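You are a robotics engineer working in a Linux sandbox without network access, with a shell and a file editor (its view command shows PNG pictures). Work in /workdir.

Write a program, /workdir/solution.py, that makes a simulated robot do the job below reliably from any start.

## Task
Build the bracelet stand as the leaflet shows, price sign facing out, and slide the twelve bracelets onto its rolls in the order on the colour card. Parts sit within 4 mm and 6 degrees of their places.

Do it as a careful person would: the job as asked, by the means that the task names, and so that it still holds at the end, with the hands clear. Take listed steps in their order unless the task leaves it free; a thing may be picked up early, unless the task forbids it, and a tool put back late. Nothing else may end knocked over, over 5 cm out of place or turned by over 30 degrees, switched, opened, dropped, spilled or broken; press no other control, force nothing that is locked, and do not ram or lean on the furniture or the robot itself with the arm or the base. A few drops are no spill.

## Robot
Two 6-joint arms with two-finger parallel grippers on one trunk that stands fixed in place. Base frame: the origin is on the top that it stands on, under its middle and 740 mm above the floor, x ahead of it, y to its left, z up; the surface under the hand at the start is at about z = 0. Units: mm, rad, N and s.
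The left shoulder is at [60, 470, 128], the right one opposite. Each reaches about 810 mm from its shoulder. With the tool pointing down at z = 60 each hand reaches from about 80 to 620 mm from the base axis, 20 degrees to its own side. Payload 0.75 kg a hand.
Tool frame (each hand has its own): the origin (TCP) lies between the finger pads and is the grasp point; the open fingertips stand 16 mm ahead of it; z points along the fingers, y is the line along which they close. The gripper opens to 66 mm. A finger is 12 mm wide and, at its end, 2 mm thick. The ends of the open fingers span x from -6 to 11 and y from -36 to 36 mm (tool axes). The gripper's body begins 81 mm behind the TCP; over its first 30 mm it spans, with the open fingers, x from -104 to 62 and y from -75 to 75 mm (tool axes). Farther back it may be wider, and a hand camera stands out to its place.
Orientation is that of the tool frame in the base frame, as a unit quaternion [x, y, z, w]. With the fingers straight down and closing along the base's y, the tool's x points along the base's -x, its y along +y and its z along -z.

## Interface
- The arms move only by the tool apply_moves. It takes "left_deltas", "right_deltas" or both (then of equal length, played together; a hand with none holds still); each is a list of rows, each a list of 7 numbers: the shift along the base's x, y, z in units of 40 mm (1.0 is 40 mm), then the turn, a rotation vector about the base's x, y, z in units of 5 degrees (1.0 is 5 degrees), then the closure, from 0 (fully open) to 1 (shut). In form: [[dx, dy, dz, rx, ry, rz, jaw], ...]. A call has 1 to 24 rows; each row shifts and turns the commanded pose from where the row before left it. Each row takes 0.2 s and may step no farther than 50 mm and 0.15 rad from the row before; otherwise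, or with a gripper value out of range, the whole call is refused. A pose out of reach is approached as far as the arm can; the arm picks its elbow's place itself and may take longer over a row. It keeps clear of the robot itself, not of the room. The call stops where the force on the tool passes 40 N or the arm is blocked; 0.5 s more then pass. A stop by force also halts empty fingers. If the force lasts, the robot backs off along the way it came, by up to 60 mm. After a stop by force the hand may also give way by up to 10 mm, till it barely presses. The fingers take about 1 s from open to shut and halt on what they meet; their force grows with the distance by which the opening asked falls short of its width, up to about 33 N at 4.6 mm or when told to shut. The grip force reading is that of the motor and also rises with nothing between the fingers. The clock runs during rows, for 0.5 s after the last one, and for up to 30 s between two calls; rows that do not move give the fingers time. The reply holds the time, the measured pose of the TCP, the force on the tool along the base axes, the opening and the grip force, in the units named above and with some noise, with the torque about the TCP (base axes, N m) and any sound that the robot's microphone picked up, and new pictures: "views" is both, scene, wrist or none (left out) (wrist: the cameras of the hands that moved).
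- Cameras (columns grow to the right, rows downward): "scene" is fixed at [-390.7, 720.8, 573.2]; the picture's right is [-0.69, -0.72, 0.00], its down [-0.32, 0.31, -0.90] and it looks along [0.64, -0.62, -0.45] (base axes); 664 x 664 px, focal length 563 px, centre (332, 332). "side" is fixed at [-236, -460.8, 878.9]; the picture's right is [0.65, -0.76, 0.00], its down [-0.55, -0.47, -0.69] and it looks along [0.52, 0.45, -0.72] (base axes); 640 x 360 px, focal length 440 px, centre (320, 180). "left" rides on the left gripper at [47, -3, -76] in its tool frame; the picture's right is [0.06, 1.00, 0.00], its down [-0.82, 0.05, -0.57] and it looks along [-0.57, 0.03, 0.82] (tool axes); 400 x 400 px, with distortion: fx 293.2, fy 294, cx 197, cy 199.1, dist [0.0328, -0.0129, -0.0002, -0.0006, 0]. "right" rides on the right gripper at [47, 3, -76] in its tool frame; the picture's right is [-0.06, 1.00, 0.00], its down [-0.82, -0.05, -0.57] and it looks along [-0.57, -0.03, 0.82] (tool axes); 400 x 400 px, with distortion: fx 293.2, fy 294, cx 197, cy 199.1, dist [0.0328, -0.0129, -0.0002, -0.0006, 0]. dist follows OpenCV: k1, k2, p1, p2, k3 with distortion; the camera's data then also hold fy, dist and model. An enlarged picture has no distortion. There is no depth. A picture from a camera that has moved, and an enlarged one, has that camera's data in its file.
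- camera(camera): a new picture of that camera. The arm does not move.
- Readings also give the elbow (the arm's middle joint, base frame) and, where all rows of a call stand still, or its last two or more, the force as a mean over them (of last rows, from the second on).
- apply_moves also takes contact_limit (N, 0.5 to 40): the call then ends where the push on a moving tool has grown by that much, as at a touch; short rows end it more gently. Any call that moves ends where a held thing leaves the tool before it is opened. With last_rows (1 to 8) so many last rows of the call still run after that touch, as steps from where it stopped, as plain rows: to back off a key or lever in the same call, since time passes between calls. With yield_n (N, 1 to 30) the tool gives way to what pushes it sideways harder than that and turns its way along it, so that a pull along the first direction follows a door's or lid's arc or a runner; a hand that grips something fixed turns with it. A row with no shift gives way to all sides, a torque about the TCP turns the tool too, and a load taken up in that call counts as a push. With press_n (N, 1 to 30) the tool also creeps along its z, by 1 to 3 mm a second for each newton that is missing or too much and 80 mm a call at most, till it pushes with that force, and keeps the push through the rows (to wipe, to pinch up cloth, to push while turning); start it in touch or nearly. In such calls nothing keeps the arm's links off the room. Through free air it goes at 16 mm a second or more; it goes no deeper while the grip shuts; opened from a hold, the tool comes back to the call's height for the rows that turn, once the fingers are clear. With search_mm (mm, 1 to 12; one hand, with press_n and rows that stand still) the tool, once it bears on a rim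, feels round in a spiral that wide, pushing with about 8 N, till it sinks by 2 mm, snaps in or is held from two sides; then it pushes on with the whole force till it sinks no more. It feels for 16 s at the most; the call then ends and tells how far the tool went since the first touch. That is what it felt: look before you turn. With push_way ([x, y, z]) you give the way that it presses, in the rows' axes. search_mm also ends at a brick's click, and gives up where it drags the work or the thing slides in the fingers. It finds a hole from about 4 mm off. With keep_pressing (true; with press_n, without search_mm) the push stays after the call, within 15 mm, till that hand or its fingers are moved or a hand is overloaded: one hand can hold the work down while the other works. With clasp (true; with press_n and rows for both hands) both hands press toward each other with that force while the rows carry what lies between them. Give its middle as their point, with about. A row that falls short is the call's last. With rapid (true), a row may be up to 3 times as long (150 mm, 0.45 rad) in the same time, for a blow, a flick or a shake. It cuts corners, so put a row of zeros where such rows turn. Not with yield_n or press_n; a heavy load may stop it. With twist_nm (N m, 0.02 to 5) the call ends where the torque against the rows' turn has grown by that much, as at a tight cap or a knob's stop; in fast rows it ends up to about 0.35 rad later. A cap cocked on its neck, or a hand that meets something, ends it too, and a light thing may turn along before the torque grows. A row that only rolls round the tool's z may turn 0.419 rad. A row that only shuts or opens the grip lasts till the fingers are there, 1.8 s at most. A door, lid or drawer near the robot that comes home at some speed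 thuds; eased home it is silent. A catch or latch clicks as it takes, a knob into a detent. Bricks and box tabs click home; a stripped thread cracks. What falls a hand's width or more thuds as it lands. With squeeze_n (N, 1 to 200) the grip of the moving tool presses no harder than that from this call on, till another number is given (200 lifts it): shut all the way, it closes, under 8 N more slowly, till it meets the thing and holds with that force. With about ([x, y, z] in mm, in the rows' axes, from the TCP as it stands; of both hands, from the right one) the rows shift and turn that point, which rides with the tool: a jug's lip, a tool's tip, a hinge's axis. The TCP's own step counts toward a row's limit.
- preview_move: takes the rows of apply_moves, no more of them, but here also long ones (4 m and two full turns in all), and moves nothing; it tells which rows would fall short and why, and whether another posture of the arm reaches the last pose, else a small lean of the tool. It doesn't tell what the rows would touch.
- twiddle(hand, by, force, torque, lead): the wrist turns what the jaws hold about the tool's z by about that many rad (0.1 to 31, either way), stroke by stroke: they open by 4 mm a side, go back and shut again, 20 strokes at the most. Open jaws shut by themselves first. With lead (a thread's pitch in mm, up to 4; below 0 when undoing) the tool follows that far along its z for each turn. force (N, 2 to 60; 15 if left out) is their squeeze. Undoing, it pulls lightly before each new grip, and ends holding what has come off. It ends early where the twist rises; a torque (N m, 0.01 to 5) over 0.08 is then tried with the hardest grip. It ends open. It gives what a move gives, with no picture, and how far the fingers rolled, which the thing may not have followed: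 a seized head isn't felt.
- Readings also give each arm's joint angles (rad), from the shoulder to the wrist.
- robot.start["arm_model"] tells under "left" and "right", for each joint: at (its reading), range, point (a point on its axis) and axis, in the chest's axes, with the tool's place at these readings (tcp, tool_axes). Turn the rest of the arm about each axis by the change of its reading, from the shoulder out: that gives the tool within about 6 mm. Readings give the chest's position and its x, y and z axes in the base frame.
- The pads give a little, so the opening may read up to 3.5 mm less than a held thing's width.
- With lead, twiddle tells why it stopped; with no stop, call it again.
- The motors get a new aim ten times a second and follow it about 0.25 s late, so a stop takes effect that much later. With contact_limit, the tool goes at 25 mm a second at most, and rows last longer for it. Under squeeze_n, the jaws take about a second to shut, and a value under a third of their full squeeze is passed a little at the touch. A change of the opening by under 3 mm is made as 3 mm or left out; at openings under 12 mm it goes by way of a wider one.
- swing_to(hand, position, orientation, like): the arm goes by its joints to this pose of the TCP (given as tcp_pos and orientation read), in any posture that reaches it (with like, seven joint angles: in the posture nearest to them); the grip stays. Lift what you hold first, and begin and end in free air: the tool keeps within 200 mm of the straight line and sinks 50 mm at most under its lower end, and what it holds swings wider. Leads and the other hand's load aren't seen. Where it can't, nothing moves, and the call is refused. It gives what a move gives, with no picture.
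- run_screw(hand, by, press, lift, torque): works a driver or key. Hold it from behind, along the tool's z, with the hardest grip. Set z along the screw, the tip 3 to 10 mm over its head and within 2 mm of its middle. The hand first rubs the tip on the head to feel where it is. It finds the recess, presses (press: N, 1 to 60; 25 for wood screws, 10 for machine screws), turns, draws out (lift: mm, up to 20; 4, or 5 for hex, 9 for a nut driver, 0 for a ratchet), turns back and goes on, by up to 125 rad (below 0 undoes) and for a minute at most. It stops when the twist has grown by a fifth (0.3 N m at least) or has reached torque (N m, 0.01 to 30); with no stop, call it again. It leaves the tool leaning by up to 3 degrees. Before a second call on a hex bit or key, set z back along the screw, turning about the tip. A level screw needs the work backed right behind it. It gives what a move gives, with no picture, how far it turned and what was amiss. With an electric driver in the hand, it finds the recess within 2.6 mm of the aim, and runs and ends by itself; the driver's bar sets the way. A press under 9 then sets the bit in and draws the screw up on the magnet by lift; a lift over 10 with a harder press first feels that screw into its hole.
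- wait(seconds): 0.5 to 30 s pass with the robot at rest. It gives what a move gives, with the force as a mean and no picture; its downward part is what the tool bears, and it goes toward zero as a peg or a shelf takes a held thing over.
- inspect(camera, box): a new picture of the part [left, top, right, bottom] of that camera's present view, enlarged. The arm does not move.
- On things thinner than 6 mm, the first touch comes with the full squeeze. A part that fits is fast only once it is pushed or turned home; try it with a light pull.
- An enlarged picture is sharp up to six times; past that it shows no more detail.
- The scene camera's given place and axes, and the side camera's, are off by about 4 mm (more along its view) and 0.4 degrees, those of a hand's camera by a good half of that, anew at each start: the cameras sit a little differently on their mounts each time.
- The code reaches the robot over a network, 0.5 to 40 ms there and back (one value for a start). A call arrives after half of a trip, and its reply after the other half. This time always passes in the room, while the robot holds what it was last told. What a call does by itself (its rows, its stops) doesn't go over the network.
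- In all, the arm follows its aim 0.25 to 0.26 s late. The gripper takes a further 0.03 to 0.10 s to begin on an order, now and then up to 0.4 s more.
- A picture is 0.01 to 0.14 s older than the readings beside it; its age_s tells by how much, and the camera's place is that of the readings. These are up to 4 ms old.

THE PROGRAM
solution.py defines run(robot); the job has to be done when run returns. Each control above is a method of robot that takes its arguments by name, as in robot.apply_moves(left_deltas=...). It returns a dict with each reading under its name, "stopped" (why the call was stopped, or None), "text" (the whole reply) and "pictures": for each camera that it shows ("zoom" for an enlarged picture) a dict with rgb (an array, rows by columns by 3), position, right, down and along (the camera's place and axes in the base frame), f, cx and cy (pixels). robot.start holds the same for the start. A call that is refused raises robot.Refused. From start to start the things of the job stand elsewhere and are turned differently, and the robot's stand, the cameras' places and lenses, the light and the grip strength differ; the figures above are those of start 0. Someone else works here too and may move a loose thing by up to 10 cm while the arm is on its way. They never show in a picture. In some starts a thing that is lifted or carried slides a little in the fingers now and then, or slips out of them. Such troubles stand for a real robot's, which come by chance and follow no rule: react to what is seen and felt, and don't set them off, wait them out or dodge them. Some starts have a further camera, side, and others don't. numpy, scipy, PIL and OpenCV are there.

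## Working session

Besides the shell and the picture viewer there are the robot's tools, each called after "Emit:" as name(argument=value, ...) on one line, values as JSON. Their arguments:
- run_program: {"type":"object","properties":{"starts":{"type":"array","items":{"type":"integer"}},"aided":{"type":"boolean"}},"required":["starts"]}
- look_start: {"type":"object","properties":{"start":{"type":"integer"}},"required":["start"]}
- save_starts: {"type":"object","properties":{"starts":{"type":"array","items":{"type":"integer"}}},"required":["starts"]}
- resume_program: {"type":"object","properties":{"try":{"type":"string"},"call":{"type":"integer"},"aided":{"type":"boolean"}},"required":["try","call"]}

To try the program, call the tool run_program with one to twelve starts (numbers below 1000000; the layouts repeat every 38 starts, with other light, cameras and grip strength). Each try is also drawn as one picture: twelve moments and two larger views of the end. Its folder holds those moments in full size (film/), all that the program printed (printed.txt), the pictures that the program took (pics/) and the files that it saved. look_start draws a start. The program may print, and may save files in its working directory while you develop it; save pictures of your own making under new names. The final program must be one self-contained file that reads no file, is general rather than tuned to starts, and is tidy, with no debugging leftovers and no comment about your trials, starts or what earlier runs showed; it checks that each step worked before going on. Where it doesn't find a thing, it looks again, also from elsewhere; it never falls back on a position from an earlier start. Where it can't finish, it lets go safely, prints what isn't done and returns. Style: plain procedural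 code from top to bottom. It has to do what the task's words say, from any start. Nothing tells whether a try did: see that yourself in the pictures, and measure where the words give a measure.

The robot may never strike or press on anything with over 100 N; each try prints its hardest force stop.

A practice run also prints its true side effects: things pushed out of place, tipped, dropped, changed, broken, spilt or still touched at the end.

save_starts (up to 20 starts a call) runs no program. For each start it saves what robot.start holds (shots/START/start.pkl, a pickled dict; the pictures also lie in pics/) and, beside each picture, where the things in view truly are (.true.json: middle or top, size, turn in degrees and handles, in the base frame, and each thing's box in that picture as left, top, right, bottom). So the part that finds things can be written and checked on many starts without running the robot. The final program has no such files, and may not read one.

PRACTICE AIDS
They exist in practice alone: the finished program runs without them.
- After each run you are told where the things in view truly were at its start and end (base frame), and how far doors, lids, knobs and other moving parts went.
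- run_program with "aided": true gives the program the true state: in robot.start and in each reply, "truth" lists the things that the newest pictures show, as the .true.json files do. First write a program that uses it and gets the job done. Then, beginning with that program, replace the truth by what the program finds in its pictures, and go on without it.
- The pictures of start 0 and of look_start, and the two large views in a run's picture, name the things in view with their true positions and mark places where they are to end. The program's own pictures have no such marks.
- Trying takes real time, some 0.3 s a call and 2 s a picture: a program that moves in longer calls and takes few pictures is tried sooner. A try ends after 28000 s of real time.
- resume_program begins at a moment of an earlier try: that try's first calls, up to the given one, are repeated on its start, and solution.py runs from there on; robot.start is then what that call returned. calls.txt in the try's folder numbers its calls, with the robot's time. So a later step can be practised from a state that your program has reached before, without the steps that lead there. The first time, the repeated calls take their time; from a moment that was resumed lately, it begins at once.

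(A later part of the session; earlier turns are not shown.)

View /workdir/runs/002_start0/pics/001_zoom.png

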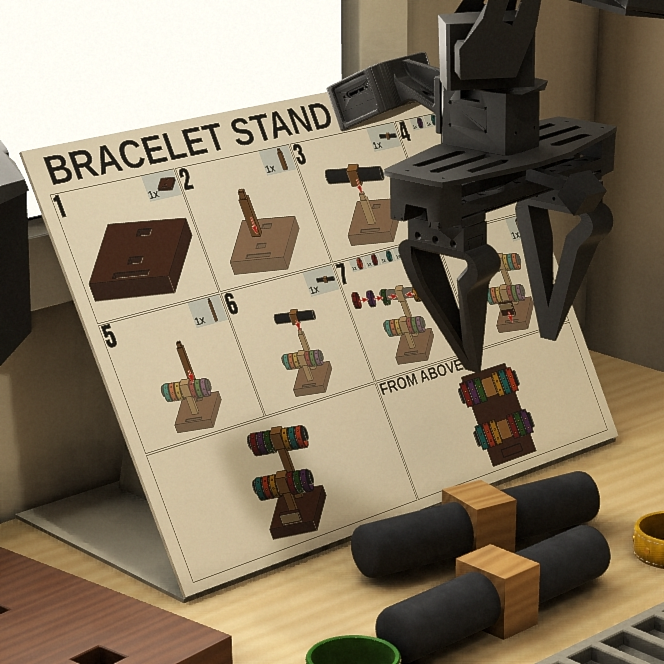

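View /workdir/runs/002_start0/pics/002_zoom.png

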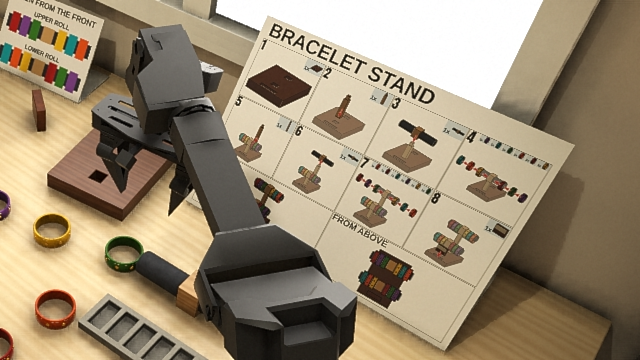

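View /workdir/runs/002_start0/pics/005_zoom.png

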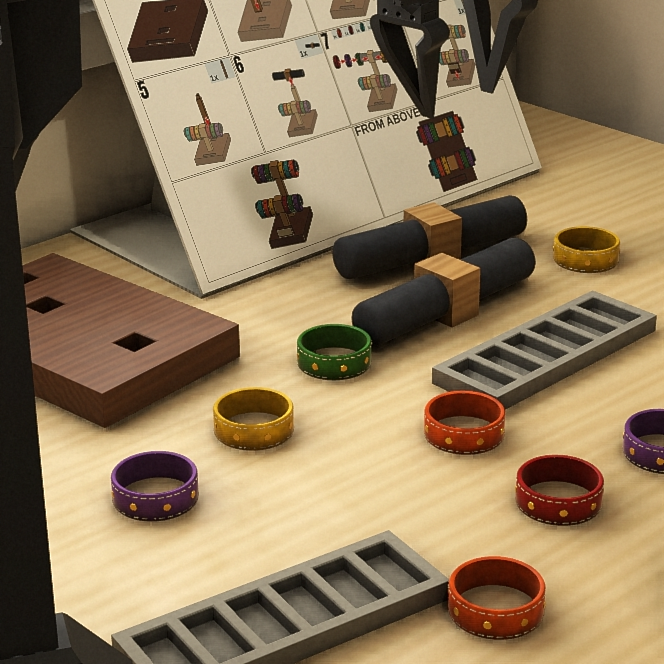

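View /workdir/runs/002_start0/pics/004_zoom.png

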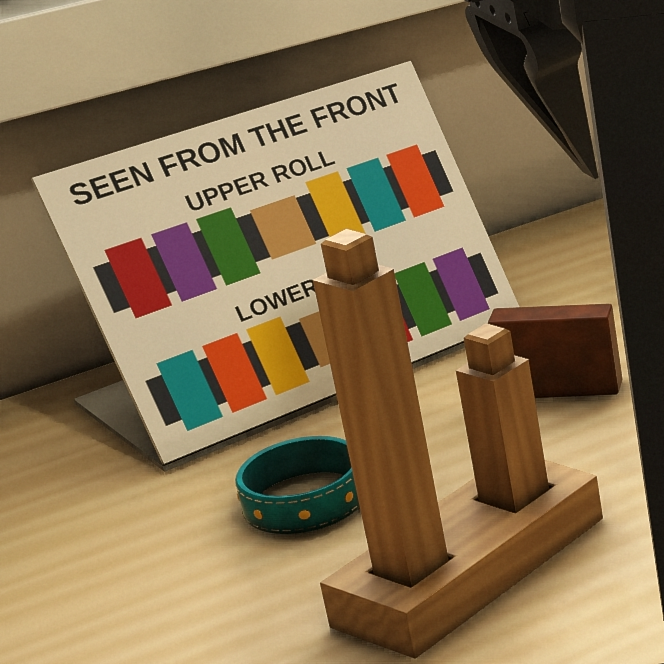

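View /workdir/runs/002_start0/film.png

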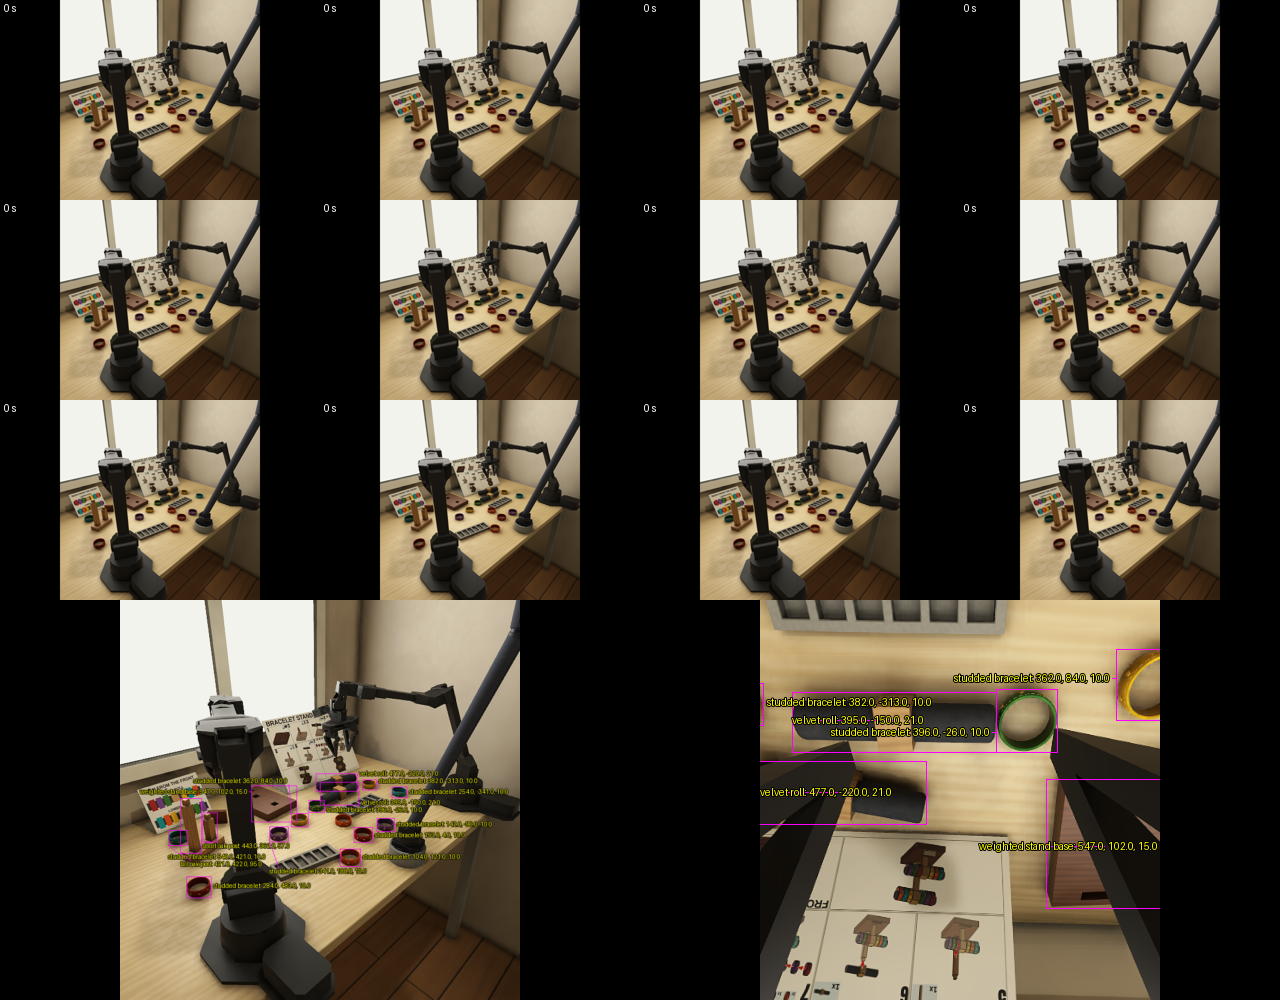

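```bash
cd /workdir; mkdir -p tmp; cat > tmp/sheet.py <<'EOF'
import sys, cv2, numpy as np
def sheet(files, out, cols, size=None, labels=None):
    ims=[cv2.imread(f) if isinstance(f,str) else f for f in files]
    if size: ims=[cv2.resize(i,(size,int(i.shape[0]*size/i.shape[1])),interpolation=cv2.INTER_AREA) for i in ims]
    h=max(i.shape[0] for i in ims); w=max(i.shape[1] for i in ims)
    rows=(len(ims)+cols-1)//cols
    S=np.zeros((rows*h,cols*w,3),np.uint8)
    for k,i in enumerate(ims):
        r,c=divmod(k,cols); S[r*h:r*h+i.shape[0],c*w:c*w+i.shape[1]]=i
        lab = labels[k] if labels else (files[k].split('/')[-1][:-4] if isinstance(files[k],str) else str(k))
        cv2.putText(S,str(lab),(c*w+4,r*h+14),0,0.45,(0,255,255),1)
    cv2.imwrite(out,S)
if __name__=='__main__':
    sheet(sys.argv[4:], sys.argv[1], int(sys.argv[2]), int(sys.argv[3]) or None)
EOF
python3 - <<'EOF'
import sys; sys.path.insert(0,'tmp')
from sheet import sheet
import os, json, pickle
sheet([f'shots/{i}/pics/000_scene.png' for i in range(1,7)],'tmp/a.png',3,labels=list(range(1,7)))
for i in range(20):
    s=pickle.load(open(f'shots/{i}/start.pkl','rb'))
    th={}
    for c in s['pictures']:
        for t in json.load(open(f'shots/{i}/pics/000_{c}.true.json'))['things']:
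            th[(t['name'],tuple(t['centre']))]=t
    print(i, list(s['pictures']), s['left_tcp_pos'], s['right_tcp_pos'], s['chest position'], s['pictures']['scene']['position'], s['pictures']['scene']['f'])
    for k,t in sorted(th.items()):
        if 'bracelet' not in k[0]: print('    ',t['name'],t['centre'],t['size'],t['yaw'],t['tilt'])
    print('     br',[ (int(k[1][0]),int(k[1][1])) for k in th if 'bracelet' in k[0]])
EOF
```

```text
0 ['scene', 'right', 'left', 'side'] [367.0, 313.7, 221.2] [340.5, -91.4, 219.7] [0.0, -0.3, 128.0] [-390.7  720.8  573.2] 563.2
     short oak post [443.0, 362.0, 57.0] [22.0, 22.0, 102.0] -71.0 0
     tall oak post [421.0, 422.0, 95.0] [22.0, 22.0, 177.0] -71.0 0
     velvet roll [395.0, -150.0, 21.0] [184.0, 42.0, 42.0] -90.0 0
     velvet roll [477.0, -220.0, 21.0] [184.0, 42.0, 42.0] -102.0 0
     weighted stand base [547.0, 102.0, 15.0] [140.0, 210.0, 30.0] 96.0 0
     br [(540, 421), (104, 121), (362, 84), (153, 4), (396, -26), (142, -96), (284, 483), (341, 188), (255, 398), (382, -313), (254, -341)]
1 ['scene', 'right', 'left', 'side'] [360.9, 210.0, 219.6] [320.4, -146.9, 219.7] [0.1, 0.1, 128.0] [  31.3   -1.5 1158.1] 666.0
     short oak post [521.0, 232.0, 57.0] [22.0, 22.0, 102.0] -92.0 0
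     tall oak post [523.0, 296.0, 95.0] [22.0, 22.0, 177.0] -92.0 0
     velvet roll [377.0, -312.0, 21.0] [184.0, 42.0, 42.0] -95.0 0
     velvet roll [478.0, -222.0, 21.0] [184.0, 42.0, 42.0] 89.0 0
     weighted stand base [384.0, 30.0, 15.0] [140.0, 210.0, 30.0] -89.0 0
     br [(417, 399), (549, 119), (180, -29), (378, -113), (168, -184), (590, -29), (99, 287), (197, 313), (166, 148), (290, -325), (125, -301)]
2 ['scene', 'right', 'left', 'side'] [291.0, 201.3, 310.4] [349.3, -52.9, 219.4] [0.0, 0.0, 127.9] [-89.7  -1.2 653.7] 293.8
     short oak post [399.0, 148.0, 57.0] [22.0, 22.0, 102.0] -73.0 0
     tall oak post [380.0, 209.0, 95.0] [22.0, 22.0, 177.0] -73.0 0
     velvet roll [375.0, -318.0, 21.0] [184.0, 42.0, 42.0] -89.0 0
     velvet roll [459.0, -307.0, 21.0] [184.0, 42.0, 42.0] 105.0 0
     weighted stand base [419.0, -17.0, 15.0] [140.0, 210.0, 30.0] 177.0 0
     br [(381, 293), (318, 444), (236, 62), (256, -430), (145, -237), (354, -194), (500, 281), (536, 367), (87, 271), (142, -319), (223, -49)]
3 ['scene', 'right', 'left', 'side'] [332.8, 364.1, 288.5] [351.7, -34.9, 218.1] [0.2, 0.0, 128.1] [ 360.2  203.4 1228.1] 555.4
     short oak post [524.0, 347.0, 57.0] [22.0, 22.0, 102.0] -101.0 0
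     tall oak post [536.0, 409.0, 95.0] [22.0, 22.0, 177.0] -101.0 0
     velvet roll [394.0, -233.0, 21.0] [184.0, 42.0, 42.0] -90.0 0
     velvet roll [472.0, -171.0, 21.0] [184.0, 42.0, 42.0] -91.0 0
     weighted stand base [395.0, 100.0, 15.0] [140.0, 210.0, 30.0] -90.0 0
     br [(535, 230), (183, 366), (384, 475), (336, -10), (315, -282), (95, -113), (169, 223), (426, 267), (299, 543), (141, -285), (194, 26)]
4 ['scene', 'right', 'left', 'side'] [336.4, 104.7, 220.1] [321.3, -146.3, 252.4] [-0.0, -0.1, 127.9] [  32.5  -16.  1197.8] 590.3
     short oak post [542.0, 213.0, 57.0] [22.0, 22.0, 102.0] -70.0 0
     tall oak post [521.0, 274.0, 95.0] [22.0, 22.0, 177.0] -70.0 0
     velvet roll [398.0, -238.0, 21.0] [184.0, 42.0, 42.0] -92.0 0
     velvet roll [473.0, -252.0, 21.0] [184.0, 42.0, 42.0] -92.0 0
     weighted stand base [386.0, -53.0, 15.0] [140.0, 210.0, 30.0] 89.0 0
     br [(442, 291), (440, 183), (171, 296), (138, -248), (396, -413), (304, -200), (315, 96), (109, 88), (310, 458), (221, -411), (493, 88)]
5 ['scene', 'right', 'left', 'side'] [313.2, 347.7, 339.2] [289.8, 6.9, 208.8] [-0.1, -0.1, 127.9] [ -61.9   98.8 1137.3] 566.1
     short oak post [520.0, 314.0, 57.0] [22.0, 22.0, 102.0] -109.0 0
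     tall oak post [541.0, 375.0, 95.0] [22.0, 22.0, 177.0] -109.0 0
     velvet roll [395.0, -150.0, 21.0] [184.0, 42.0, 42.0] -90.0 0
     velvet roll [481.0, -168.0, 21.0] [184.0, 42.0, 42.0] -72.0 0
     weighted stand base [193.0, 103.0, 15.0] [140.0, 210.0, 30.0] 61.0 0
     br [(397, 424), (510, 166), (405, 312), (349, -128), (532, 71), (178, -211), (91, 295), (335, 522), (383, 115), (282, -319), (391, 34)]
6 ['scene', 'right', 'left', 'side'] [348.3, 229.9, 220.2] [339.9, -93.7, 218.5] [0.0, -0.0, 128.0] [ 474.4 -323.2 1462.9] 832.5
     short oak post [474.0, 131.0, 57.0] [22.0, 22.0, 102.0] -81.0 0
     tall oak post [464.0, 195.0, 95.0] [22.0, 22.0, 177.0] -81.0 0
     velvet roll [385.0, -204.0, 21.0] [184.0, 42.0, 42.0] -92.0 0
     velvet roll [456.0, -267.0, 21.0] [184.0, 42.0, 42.0] 84.0 0
     weighted stand base [395.0, 0.0, 15.0] [140.0, 210.0, 30.0] -90.0 0
     br [(367, 455), (305, 120), (176, 361), (293, -237), (133, -292), (293, -207), (599, 330), (490, 337), (194, 189), (317, -437), (216, -259)]
7 ['scene', 'right', 'left', 'side'] [396.3, 469.7, 255.9] [396.0, -365.6, 260.6] [-0.1, 0.1, 128.0] [-115.5  189.2 1137.2] 570.2
     short oak post [531.0, 85.0, 57.0] [22.0, 22.0, 102.0] -65.0 0
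     tall oak post [503.0, 143.0, 95.0] [22.0, 22.0, 177.0] -65.0 0
     velvet roll [395.0, -350.0, 21.0] [184.0, 42.0, 42.0] -90.0 0
     velvet roll [458.0, -416.0, 21.0] [184.0, 42.0, 42.0] 92.0 0
     weighted stand base [372.0, -71.0, 15.0] [140.0, 210.0, 30.0] -93.0 0
     br [(399, 224), (134, 119), (385, 142), (460, -261), (345, -505), (72, -329), (170, 305), (424, 60), (556, -35), (250, -551), (101, -187)]
8 ['scene', 'right', 'left', 'side'] [321.2, 145.9, 219.7] [323.7, -139.5, 219.3] [-0.1, 0.2, 127.9] [ -49.5  -28.1 1479.6] 823.7
     short oak post [539.0, 221.0, 57.0] [22.0, 22.0, 102.0] -75.0 0
     tall oak post [522.0, 283.0, 95.0] [22.0, 22.0, 177.0] -75.0 0
     velvet roll [369.0, -234.0, 21.0] [184.0, 42.0, 42.0] -89.0 0
     velvet roll [451.0, -250.0, 21.0] [184.0, 42.0, 42.0] -87.0 0
     weighted stand base [366.0, -28.0, 15.0] [140.0, 210.0, 30.0] -85.0 0
     br [(387, 276), (388, 398), (179, 184), (290, -235), (178, -275), (140, -162), (478, 119), (382, 152), (191, 304), (251, -392), (411, -437)]
9 ['scene', 'right', 'left', 'side'] [311.2, 166.7, 248.0] [319.6, -149.5, 219.9] [-0.1, -0.0, 128.0] [ 374.4  221.8 1565.6] 720.3
     short oak post [408.0, 319.0, 57.0] [22.0, 22.0, 102.0] -87.0 0
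     tall oak post [405.0, 383.0, 95.0] [22.0, 22.0, 177.0] -87.0 0
     velvet roll [359.0, -162.0, 21.0] [184.0, 42.0, 42.0] -90.0 0
     velvet roll [420.0, -200.0, 21.0] [184.0, 42.0, 42.0] -90.0 0
     weighted stand base [345.0, 50.0, 15.0] [140.0, 210.0, 30.0] -90.0 0
     br [(137, 327), (393, 181), (159, 83), (261, -187), (139, -31), (79, -241), (324, 281), (328, 356), (217, 506), (129, -124), (292, -56)]
10 ['scene', 'right', 'left', 'side'] [326.9, 131.8, 219.3] [364.9, -201.6, 219.9] [0.0, 0.0, 128.0] [-94.5   2.1 648.8] 288.7
     short oak post [473.0, 286.0, 57.0] [22.0, 22.0, 102.0] -115.0 0
     tall oak post [501.0, 344.0, 95.0] [22.0, 22.0, 177.0] -115.0 0
     velvet roll [357.0, -140.0, 21.0] [184.0, 42.0, 42.0] 92.0 0
     velvet roll [453.0, -228.0, 21.0] [184.0, 42.0, 42.0] -92.0 0
     weighted stand base [335.0, 51.0, 15.0] [140.0, 210.0, 30.0] -96.0 0
     br [(335, 454), (381, 178), (381, 373), (292, -387), (347, -283), (72, -161), (310, 192), (532, 98), (466, 191), (435, -87), (126, -68)]
11 ['scene', 'right', 'left', 'side'] [282.8, 212.6, 290.9] [348.4, -55.2, 219.7] [-0.2, 0.0, 128.0] [ 597.9 -259.3 1092.4] 540.1
     short oak post [474.0, 197.0, 57.0] [22.0, 22.0, 102.0] -110.0 0
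     tall oak post [496.0, 257.0, 95.0] [22.0, 22.0, 177.0] -110.0 0
     velvet roll [395.0, -250.0, 21.0] [184.0, 42.0, 42.0] -90.0 0
     velvet roll [483.0, -307.0, 21.0] [184.0, 42.0, 42.0] -77.0 0
     weighted stand base [481.0, 22.0, 15.0] [140.0, 210.0, 30.0] 180.0 0
     br [(554, 387), (470, 420), (387, 188), (358, 35), (189, -326), (299, -188), (236, 415), (378, 353), (184, 273), (132, -240), (303, -407)]
12 ['scene', 'right', 'left', 'side'] [324.3, 138.1, 220.8] [329.4, -126.2, 264.1] [0.0, -0.1, 128.2] [  61.1  241.2 1169. ] 605.9
     short oak post [485.0, 146.0, 57.0] [22.0, 22.0, 102.0] -60.0 0
     tall oak post [453.0, 202.0, 95.0] [22.0, 22.0, 177.0] -60.0 0
     velvet roll [404.0, -220.0, 21.0] [184.0, 42.0, 42.0] -88.0 0
     velvet roll [481.0, -249.0, 21.0] [184.0, 42.0, 42.0] -90.0 0
     weighted stand base [425.0, 15.0, 15.0] [140.0, 210.0, 30.0] -93.0 0
     br [(198, 378), (176, 56), (524, 390), (129, -178), (130, -65), (349, -298), (395, 359), (151, 238), (299, 460), (197, -366), (290, -175)]
13 ['scene', 'right', 'left', 'side'] [293.2, 384.1, 264.0] [395.5, -470.6, 203.4] [0.2, -0.1, 128.3] [  -5.6  -26.8 1120.3] 541.8
     short oak post [490.0, 318.0, 57.0] [22.0, 22.0, 102.0] -90.0 0
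     tall oak post [490.0, 382.0, 95.0] [22.0, 22.0, 177.0] -90.0 0
     velvet roll [395.0, -150.0, 21.0] [184.0, 42.0, 42.0] -90.0 0
     velvet roll [469.0, -202.0, 21.0] [184.0, 42.0, 42.0] -80.0 0
     weighted stand base [395.0, 100.0, 15.0] [140.0, 210.0, 30.0] -90.0 0
     br [(305, 530), (531, 469), (398, 253), (470, -13), (366, -321), (326, -25), (574, 276), (395, 344), (163, 216), (190, -288), (182, -88)]
14 ['scene', 'right', 'left', 'side'] [354.7, 219.3, 220.2] [347.3, -63.5, 218.4] [0.0, 0.1, 128.1] [-95.6  -1.8 647.7] 264.0
     short oak post [507.0, 237.0, 57.0] [22.0, 22.0, 102.0] -93.0 0
     tall oak post [511.0, 301.0, 95.0] [22.0, 22.0, 177.0] -93.0 0
     velvet roll [395.0, -250.0, 21.0] [184.0, 42.0, 42.0] -90.0 0
     velvet roll [480.0, -257.0, 21.0] [184.0, 42.0, 42.0] -93.0 0
     weighted stand base [395.0, 0.0, 15.0] [140.0, 210.0, 30.0] -90.0 0
     br [(393, 133), (340, 419), (264, 118), (290, -235), (113, -279), (544, -85), (395, 262), (577, 79), (196, 203), (314, -422), (331, -126)]
15 ['scene', 'right', 'left', 'side'] [335.5, 106.6, 219.0] [317.7, -152.7, 219.6] [0.1, -0.1, 128.0] [-114.7  133.6 1462.8] 807.8
     short oak post [430.0, 200.0, 57.0] [22.0, 22.0, 102.0] -94.0 0
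     tall oak post [435.0, 264.0, 95.0] [22.0, 22.0, 177.0] -94.0 0
     velvet roll [387.0, -280.0, 21.0] [184.0, 42.0, 42.0] -85.0 0
     velvet roll [474.0, -251.0, 21.0] [184.0, 42.0, 42.0] -91.0 0
     weighted stand base [395.0, 0.0, 15.0] [140.0, 210.0, 30.0] -90.0 0
     br [(128, 134), (553, 243), (235, 70), (203, -80), (108, -299), (349, -123), (122, 239), (586, -2), (380, 471), (221, -425), (113, -182)]
16 ['scene', 'right', 'left', 'side'] [316.3, 155.8, 220.0] [274.8, -90.3, 270.0] [-0.0, -0.0, 128.0] [-116.6 -117.7 1463.6] 771.6
     short oak post [448.0, 273.0, 57.0] [22.0, 22.0, 102.0] -92.0 0
     tall oak post [451.0, 337.0, 95.0] [22.0, 22.0, 177.0] -92.0 0
     velvet roll [395.0, -250.0, 21.0] [184.0, 42.0, 42.0] -90.0 0
     velvet roll [482.0, -256.0, 21.0] [184.0, 42.0, 42.0] -89.0 0
     weighted stand base [395.0, 0.0, 15.0] [140.0, 210.0, 30.0] -90.0 0
     br [(178, 254), (368, 344), (471, 157), (332, -104), (327, -390), (229, -226), (368, 103), (211, 75), (168, 369), (155, -308), (430, -115)]
17 ['scene', 'right', 'left', 'side'] [327.7, 130.1, 220.5] [322.7, -142.2, 220.1] [0.1, 0.1, 128.0] [-88.7  -7.9 655.3] 283.7
     short oak post [462.0, 101.0, 57.0] [22.0, 22.0, 102.0] -90.0 0
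     tall oak post [463.0, 165.0, 95.0] [22.0, 22.0, 177.0] -90.0 0
     velvet roll [403.0, -335.0, 21.0] [184.0, 42.0, 42.0] -94.0 0
     velvet roll [468.0, -343.0, 21.0] [184.0, 42.0, 42.0] -89.0 0
     weighted stand base [389.0, -83.0, 15.0] [140.0, 210.0, 30.0] 23.0 0
     br [(479, 272), (98, 210), (564, 42), (313, -350), (349, -535), (554, -66), (395, 280), (356, 368), (187, -66), (118, -288), (212, -221)]
18 ['scene', 'right', 'left', 'side'] [295.1, 195.5, 302.5] [342.1, -88.9, 240.3] [0.1, 0.1, 128.1] [-8.500e+01 -5.000e-01  6.592e+02] 318.1
     short oak post [535.0, 164.0, 57.0] [22.0, 22.0, 102.0] -74.0 0
     tall oak post [517.0, 226.0, 95.0] [22.0, 22.0, 177.0] -74.0 0
     velvet roll [395.0, -250.0, 21.0] [184.0, 42.0, 42.0] -90.0 0
     velvet roll [470.0, -250.0, 21.0] [184.0, 42.0, 42.0] -90.0 0
     weighted stand base [594.0, -16.0, 15.0] [140.0, 210.0, 30.0] 92.0 0
     br [(397, 74), (178, 183), (432, 191), (356, -48), (445, -405), (153, -223), (235, 72), (432, 355), (209, 391), (348, -437), (179, -316)]
19 ['scene', 'right', 'left', 'side'] [290.9, 201.3, 296.6] [336.7, -103.4, 218.9] [-0.0, -0.2, 128.0] [ 336.  -226.9 1505.1] 644.7
     short oak post [462.0, 269.0, 57.0] [22.0, 22.0, 102.0] -73.0 0
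     tall oak post [443.0, 330.0, 95.0] [22.0, 22.0, 177.0] -73.0 0
     velvet roll [393.0, -232.0, 21.0] [184.0, 42.0, 42.0] -80.0 0
     velvet roll [474.0, -263.0, 21.0] [184.0, 42.0, 42.0] -90.0 0
     weighted stand base [395.0, 0.0, 15.0] [140.0, 210.0, 30.0] -90.0 0
     br [(201, 365), (164, 126), (356, 239), (436, -420), (252, -423), (298, 107), (521, 260), (405, 147), (590, 69), (177, -327), (166, -156)]
```

View /workdir/tmp/a.png

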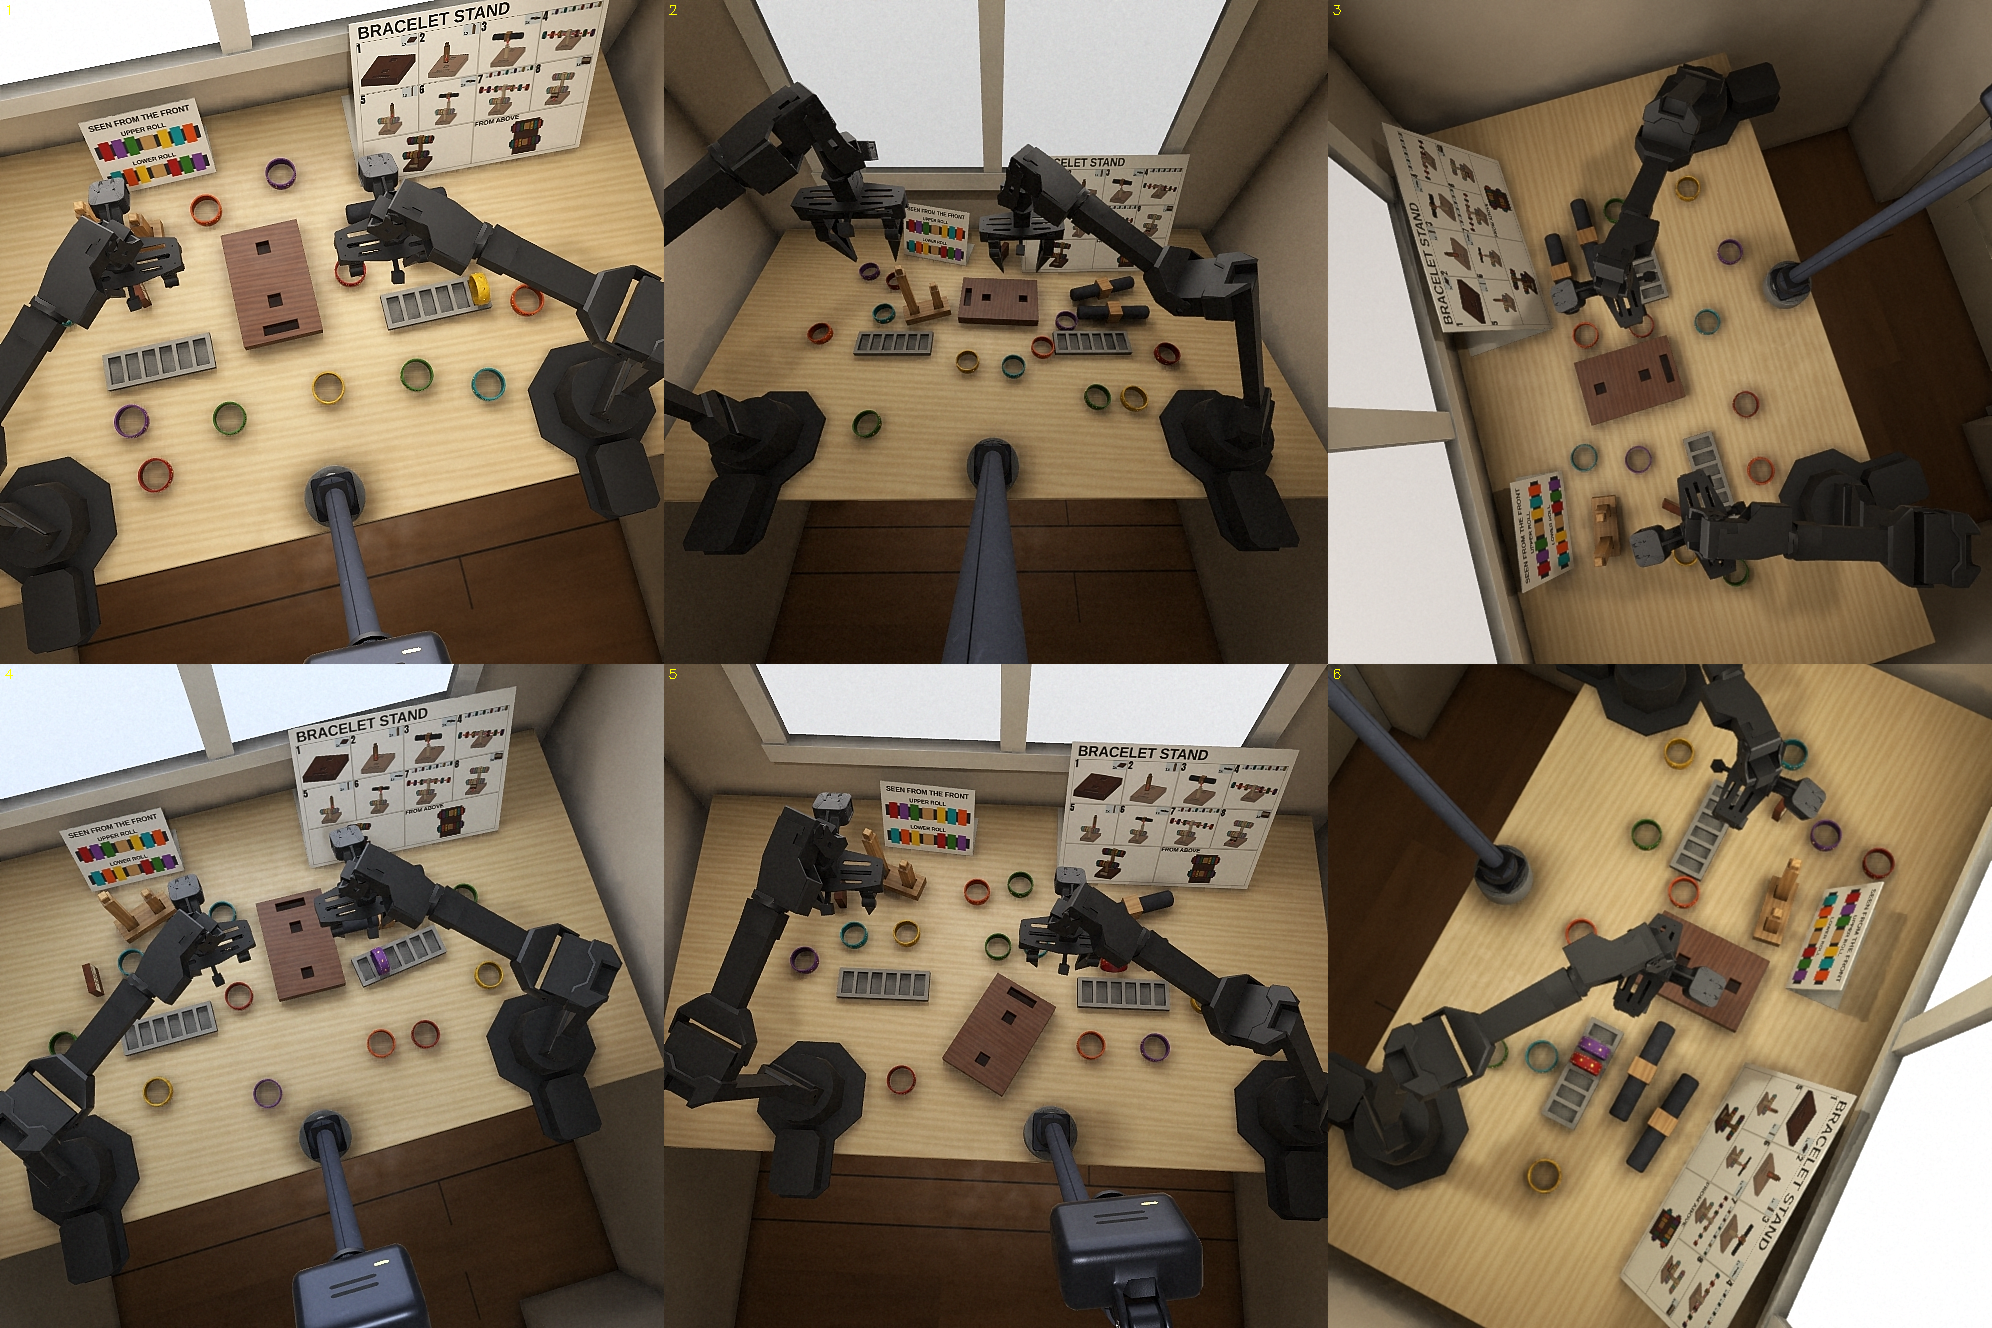

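```bash
cd /workdir; python3 - <<'EOF'
import sys; sys.path.insert(0,'tmp')
from sheet import sheet
sheet([f'shots/{i}/pics/000_scene.png' for i in range(7,19)],'tmp/a.png',4,500,labels=list(range(7,19)))
import pickle,json
for i in range(20):
    s=pickle.load(open(f'shots/{i}/start.pkl','rb'))
    p=s['pictures']['side']; print(i,p['position'],p['along'],p['f'],p['rgb'].shape, s['pictures']['left']['f'],s['pictures']['left']['cx'],s['pictures']['left']['cy'],s['pictures']['left'].get('dist'), s['arm_model']['left']['point'][0],s['arm_model']['right']['point'][0])
    th={}
    for c in s['pictures']:
        for t in json.load(open(f'shots/{i}/pics/000_{c}.true.json'))['things']:
            th[(t['name'],tuple(t['centre']))]=t
    print('    ',[(t['centre'],t['yaw'],t['tilt']) for t in th.values() if 'brac' in t['name'] and t['centre'][2]>11])
EOF
```

```text
0 [-236.  -460.8  878.9] [ 0.5229  0.4528 -0.7222] 440.3 (360, 640, 3) 293.2 197.0 199.1 [ 0.0328 -0.0129 -0.0002 -0.0006  0.    ] [60.0, 470.0, -48.0] [60.0, -470.0, -48.0]
     []
1 [550.1 616.2 897.8] [-0.2256 -0.5469 -0.8062] 365.2 (360, 640, 3) 293.2 197.0 199.1 [ 0.0328 -0.0129 -0.0002 -0.0006  0.    ] [60.0, 470.0, -48.0] [60.0, -470.0, -48.0]
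     [([290.0, -325.0, 32.0], -90.0, 0)]
2 [ 466.  -559.5  984.8] [-0.128   0.4974 -0.858 ] 304.5 (360, 640, 3) 293.2 197.0 199.1 [ 0.0328 -0.0129 -0.0002 -0.0006  0.    ] [60.0, 470.0, -48.0] [60.0, -470.0, -48.0]
     []
3 [-131.1 -503.7  990.1] [ 0.3808  0.4513 -0.807 ] 433.5 (360, 640, 3) 293.2 197.0 199.1 [ 0.0328 -0.0129 -0.0002 -0.0006  0.    ] [60.0, 470.0, -48.0] [60.0, -470.0, -48.0]
     []
4 [-356.5 -616.7  750.9] [ 0.6081  0.5181 -0.6014] 494.5 (360, 640, 3) 293.2 197.0 199.1 [ 0.0328 -0.0129 -0.0002 -0.0006  0.    ] [60.0, 470.0, -48.0] [60.0, -470.0, -48.0]
     [([304.0, -200.0, 32.0], -82.0, 0)]
5 [ 369.9 -481.3 1005.5] [-0.1367  0.4681 -0.873 ] 302.0 (360, 640, 3) 293.2 197.0 199.1 [ 0.0328 -0.0129 -0.0002 -0.0006  0.    ] [60.0, 470.0, -48.0] [60.0, -470.0, -48.0]
     [([349.0, -128.0, 28.0], 177.0, 0)]
6 [  67.3   14.1 1126.4] [ 0.2254 -0.0439 -0.9733] 478.3 (360, 640, 3) 293.2 197.0 199.1 [ 0.0328 -0.0129 -0.0002 -0.0006  0.    ] [60.0, 470.0, -48.0] [60.0, -470.0, -48.0]
     [([293.0, -237.0, 32.0], -90.0, 0), ([293.0, -207.0, 32.0], -90.0, 0)]
7 [-254.8 -342.4 1458.1] [ 0.3366  0.1254 -0.9333] 463.8 (360, 640, 3) 293.2 197.0 199.1 [ 0.0328 -0.0129 -0.0002 -0.0006  0.    ] [60.0, 470.0, -48.0] [60.0, -470.0, -48.0]
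     []
8 [ 601.6 -515.   943.9] [-0.2726  0.4289 -0.8612] 332.9 (360, 640, 3) 293.2 197.0 199.1 [ 0.0328 -0.0129 -0.0002 -0.0006  0.    ] [60.0, 470.0, -48.0] [60.0, -470.0, -48.0]
     [([290.0, -235.0, 32.0], -90.0, 0)]
9 [ -42.3 -555.3 1018.5] [ 0.2999  0.4155 -0.8587] 418.3 (360, 640, 3) 293.2 197.0 199.1 [ 0.0328 -0.0129 -0.0002 -0.0006  0.    ] [60.0, 470.0, -48.0] [60.0, -470.0, -48.0]
     [([159.0, 83.0, 28.0], 54.0, 0), ([261.0, -187.0, 32.0], -93.0, 0)]
10 [ 513.3  513.5 1011.8] [-0.1466 -0.4373 -0.8873] 342.4 (360, 640, 3) 293.2 197.0 199.1 [ 0.0328 -0.0129 -0.0002 -0.0006  0.    ] [60.0, 470.0, -48.0] [60.0, -470.0, -48.0]
     []
11 [ -15.6  121.9 1092.4] [ 0.3719 -0.0614 -0.9262] 494.5 (360, 640, 3) 293.2 197.0 199.1 [ 0.0328 -0.0129 -0.0002 -0.0006  0.    ] [60.0, 470.0, -48.0] [60.0, -470.0, -48.0]
     [([299.0, -188.0, 28.0], 176.0, 0), ([132.0, -240.0, 32.0], -122.0, 0)]
12 [ 308.4 -608.1  990. ] [-0.0403  0.489  -0.8713] 361.3 (360, 640, 3) 293.2 197.0 199.1 [ 0.0328 -0.0129 -0.0002 -0.0006  0.    ] [60.0, 470.0, -48.0] [60.0, -470.0, -48.0]
     [([349.0, -298.0, 28.0], 179.0, 0), ([290.0, -175.0, 32.0], -90.0, 0)]
13 [ 610.2  457.3 1446.7] [-0.138  -0.247  -0.9591] 494.5 (360, 640, 3) 293.2 197.0 199.1 [ 0.0328 -0.0129 -0.0002 -0.0006  0.    ] [60.0, 470.0, -48.0] [60.0, -470.0, -48.0]
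     []
14 [585.5 548.  956.7] [-0.2867 -0.4384 -0.8518] 366.5 (360, 640, 3) 293.2 197.0 199.1 [ 0.0328 -0.0129 -0.0002 -0.0006  0.    ] [60.0, 470.0, -48.0] [60.0, -470.0, -48.0]
     [([290.0, -235.0, 32.0], -90.0, 0)]
15 [-153.6  590.7  832.7] [ 0.4556 -0.508  -0.731 ] 460.1 (360, 640, 3) 293.2 197.0 199.1 [ 0.0328 -0.0129 -0.0002 -0.0006  0.    ] [60.0, 470.0, -48.0] [60.0, -470.0, -48.0]
     []
16 [ 554.1 -565.3  998. ] [-0.1598  0.4418 -0.8828] 307.3 (360, 640, 3) 293.2 197.0 199.1 [ 0.0328 -0.0129 -0.0002 -0.0006  0.    ] [60.0, 470.0, -48.0] [60.0, -470.0, -48.0]
     []
17 [ 244.5 -250.4 1593.4] [ 0.0241  0.0734 -0.997 ] 370.4 (360, 640, 3) 293.2 197.0 199.1 [ 0.0328 -0.0129 -0.0002 -0.0006  0.    ] [60.0, 470.0, -48.0] [60.0, -470.0, -48.0]
     [([98.0, 210.0, 28.0], -113.0, 0), ([313.0, -350.0, 32.0], -89.0, 0)]
18 [592.6 572.5 873.6] [-0.2558 -0.524  -0.8124] 346.9 (360, 640, 3) 293.2 197.0 199.1 [ 0.0328 -0.0129 -0.0002 -0.0006  0.    ] [60.0, 470.0, -48.0] [60.0, -470.0, -48.0]
     []
19 [ -57.  -515.6  979.6] [ 0.3928  0.3664 -0.8435] 456.0 (360, 640, 3) 293.2 197.0 199.1 [ 0.0328 -0.0129 -0.0002 -0.0006  0.    ] [60.0, 470.0, -48.0] [60.0, -470.0, -48.0]
     []
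```

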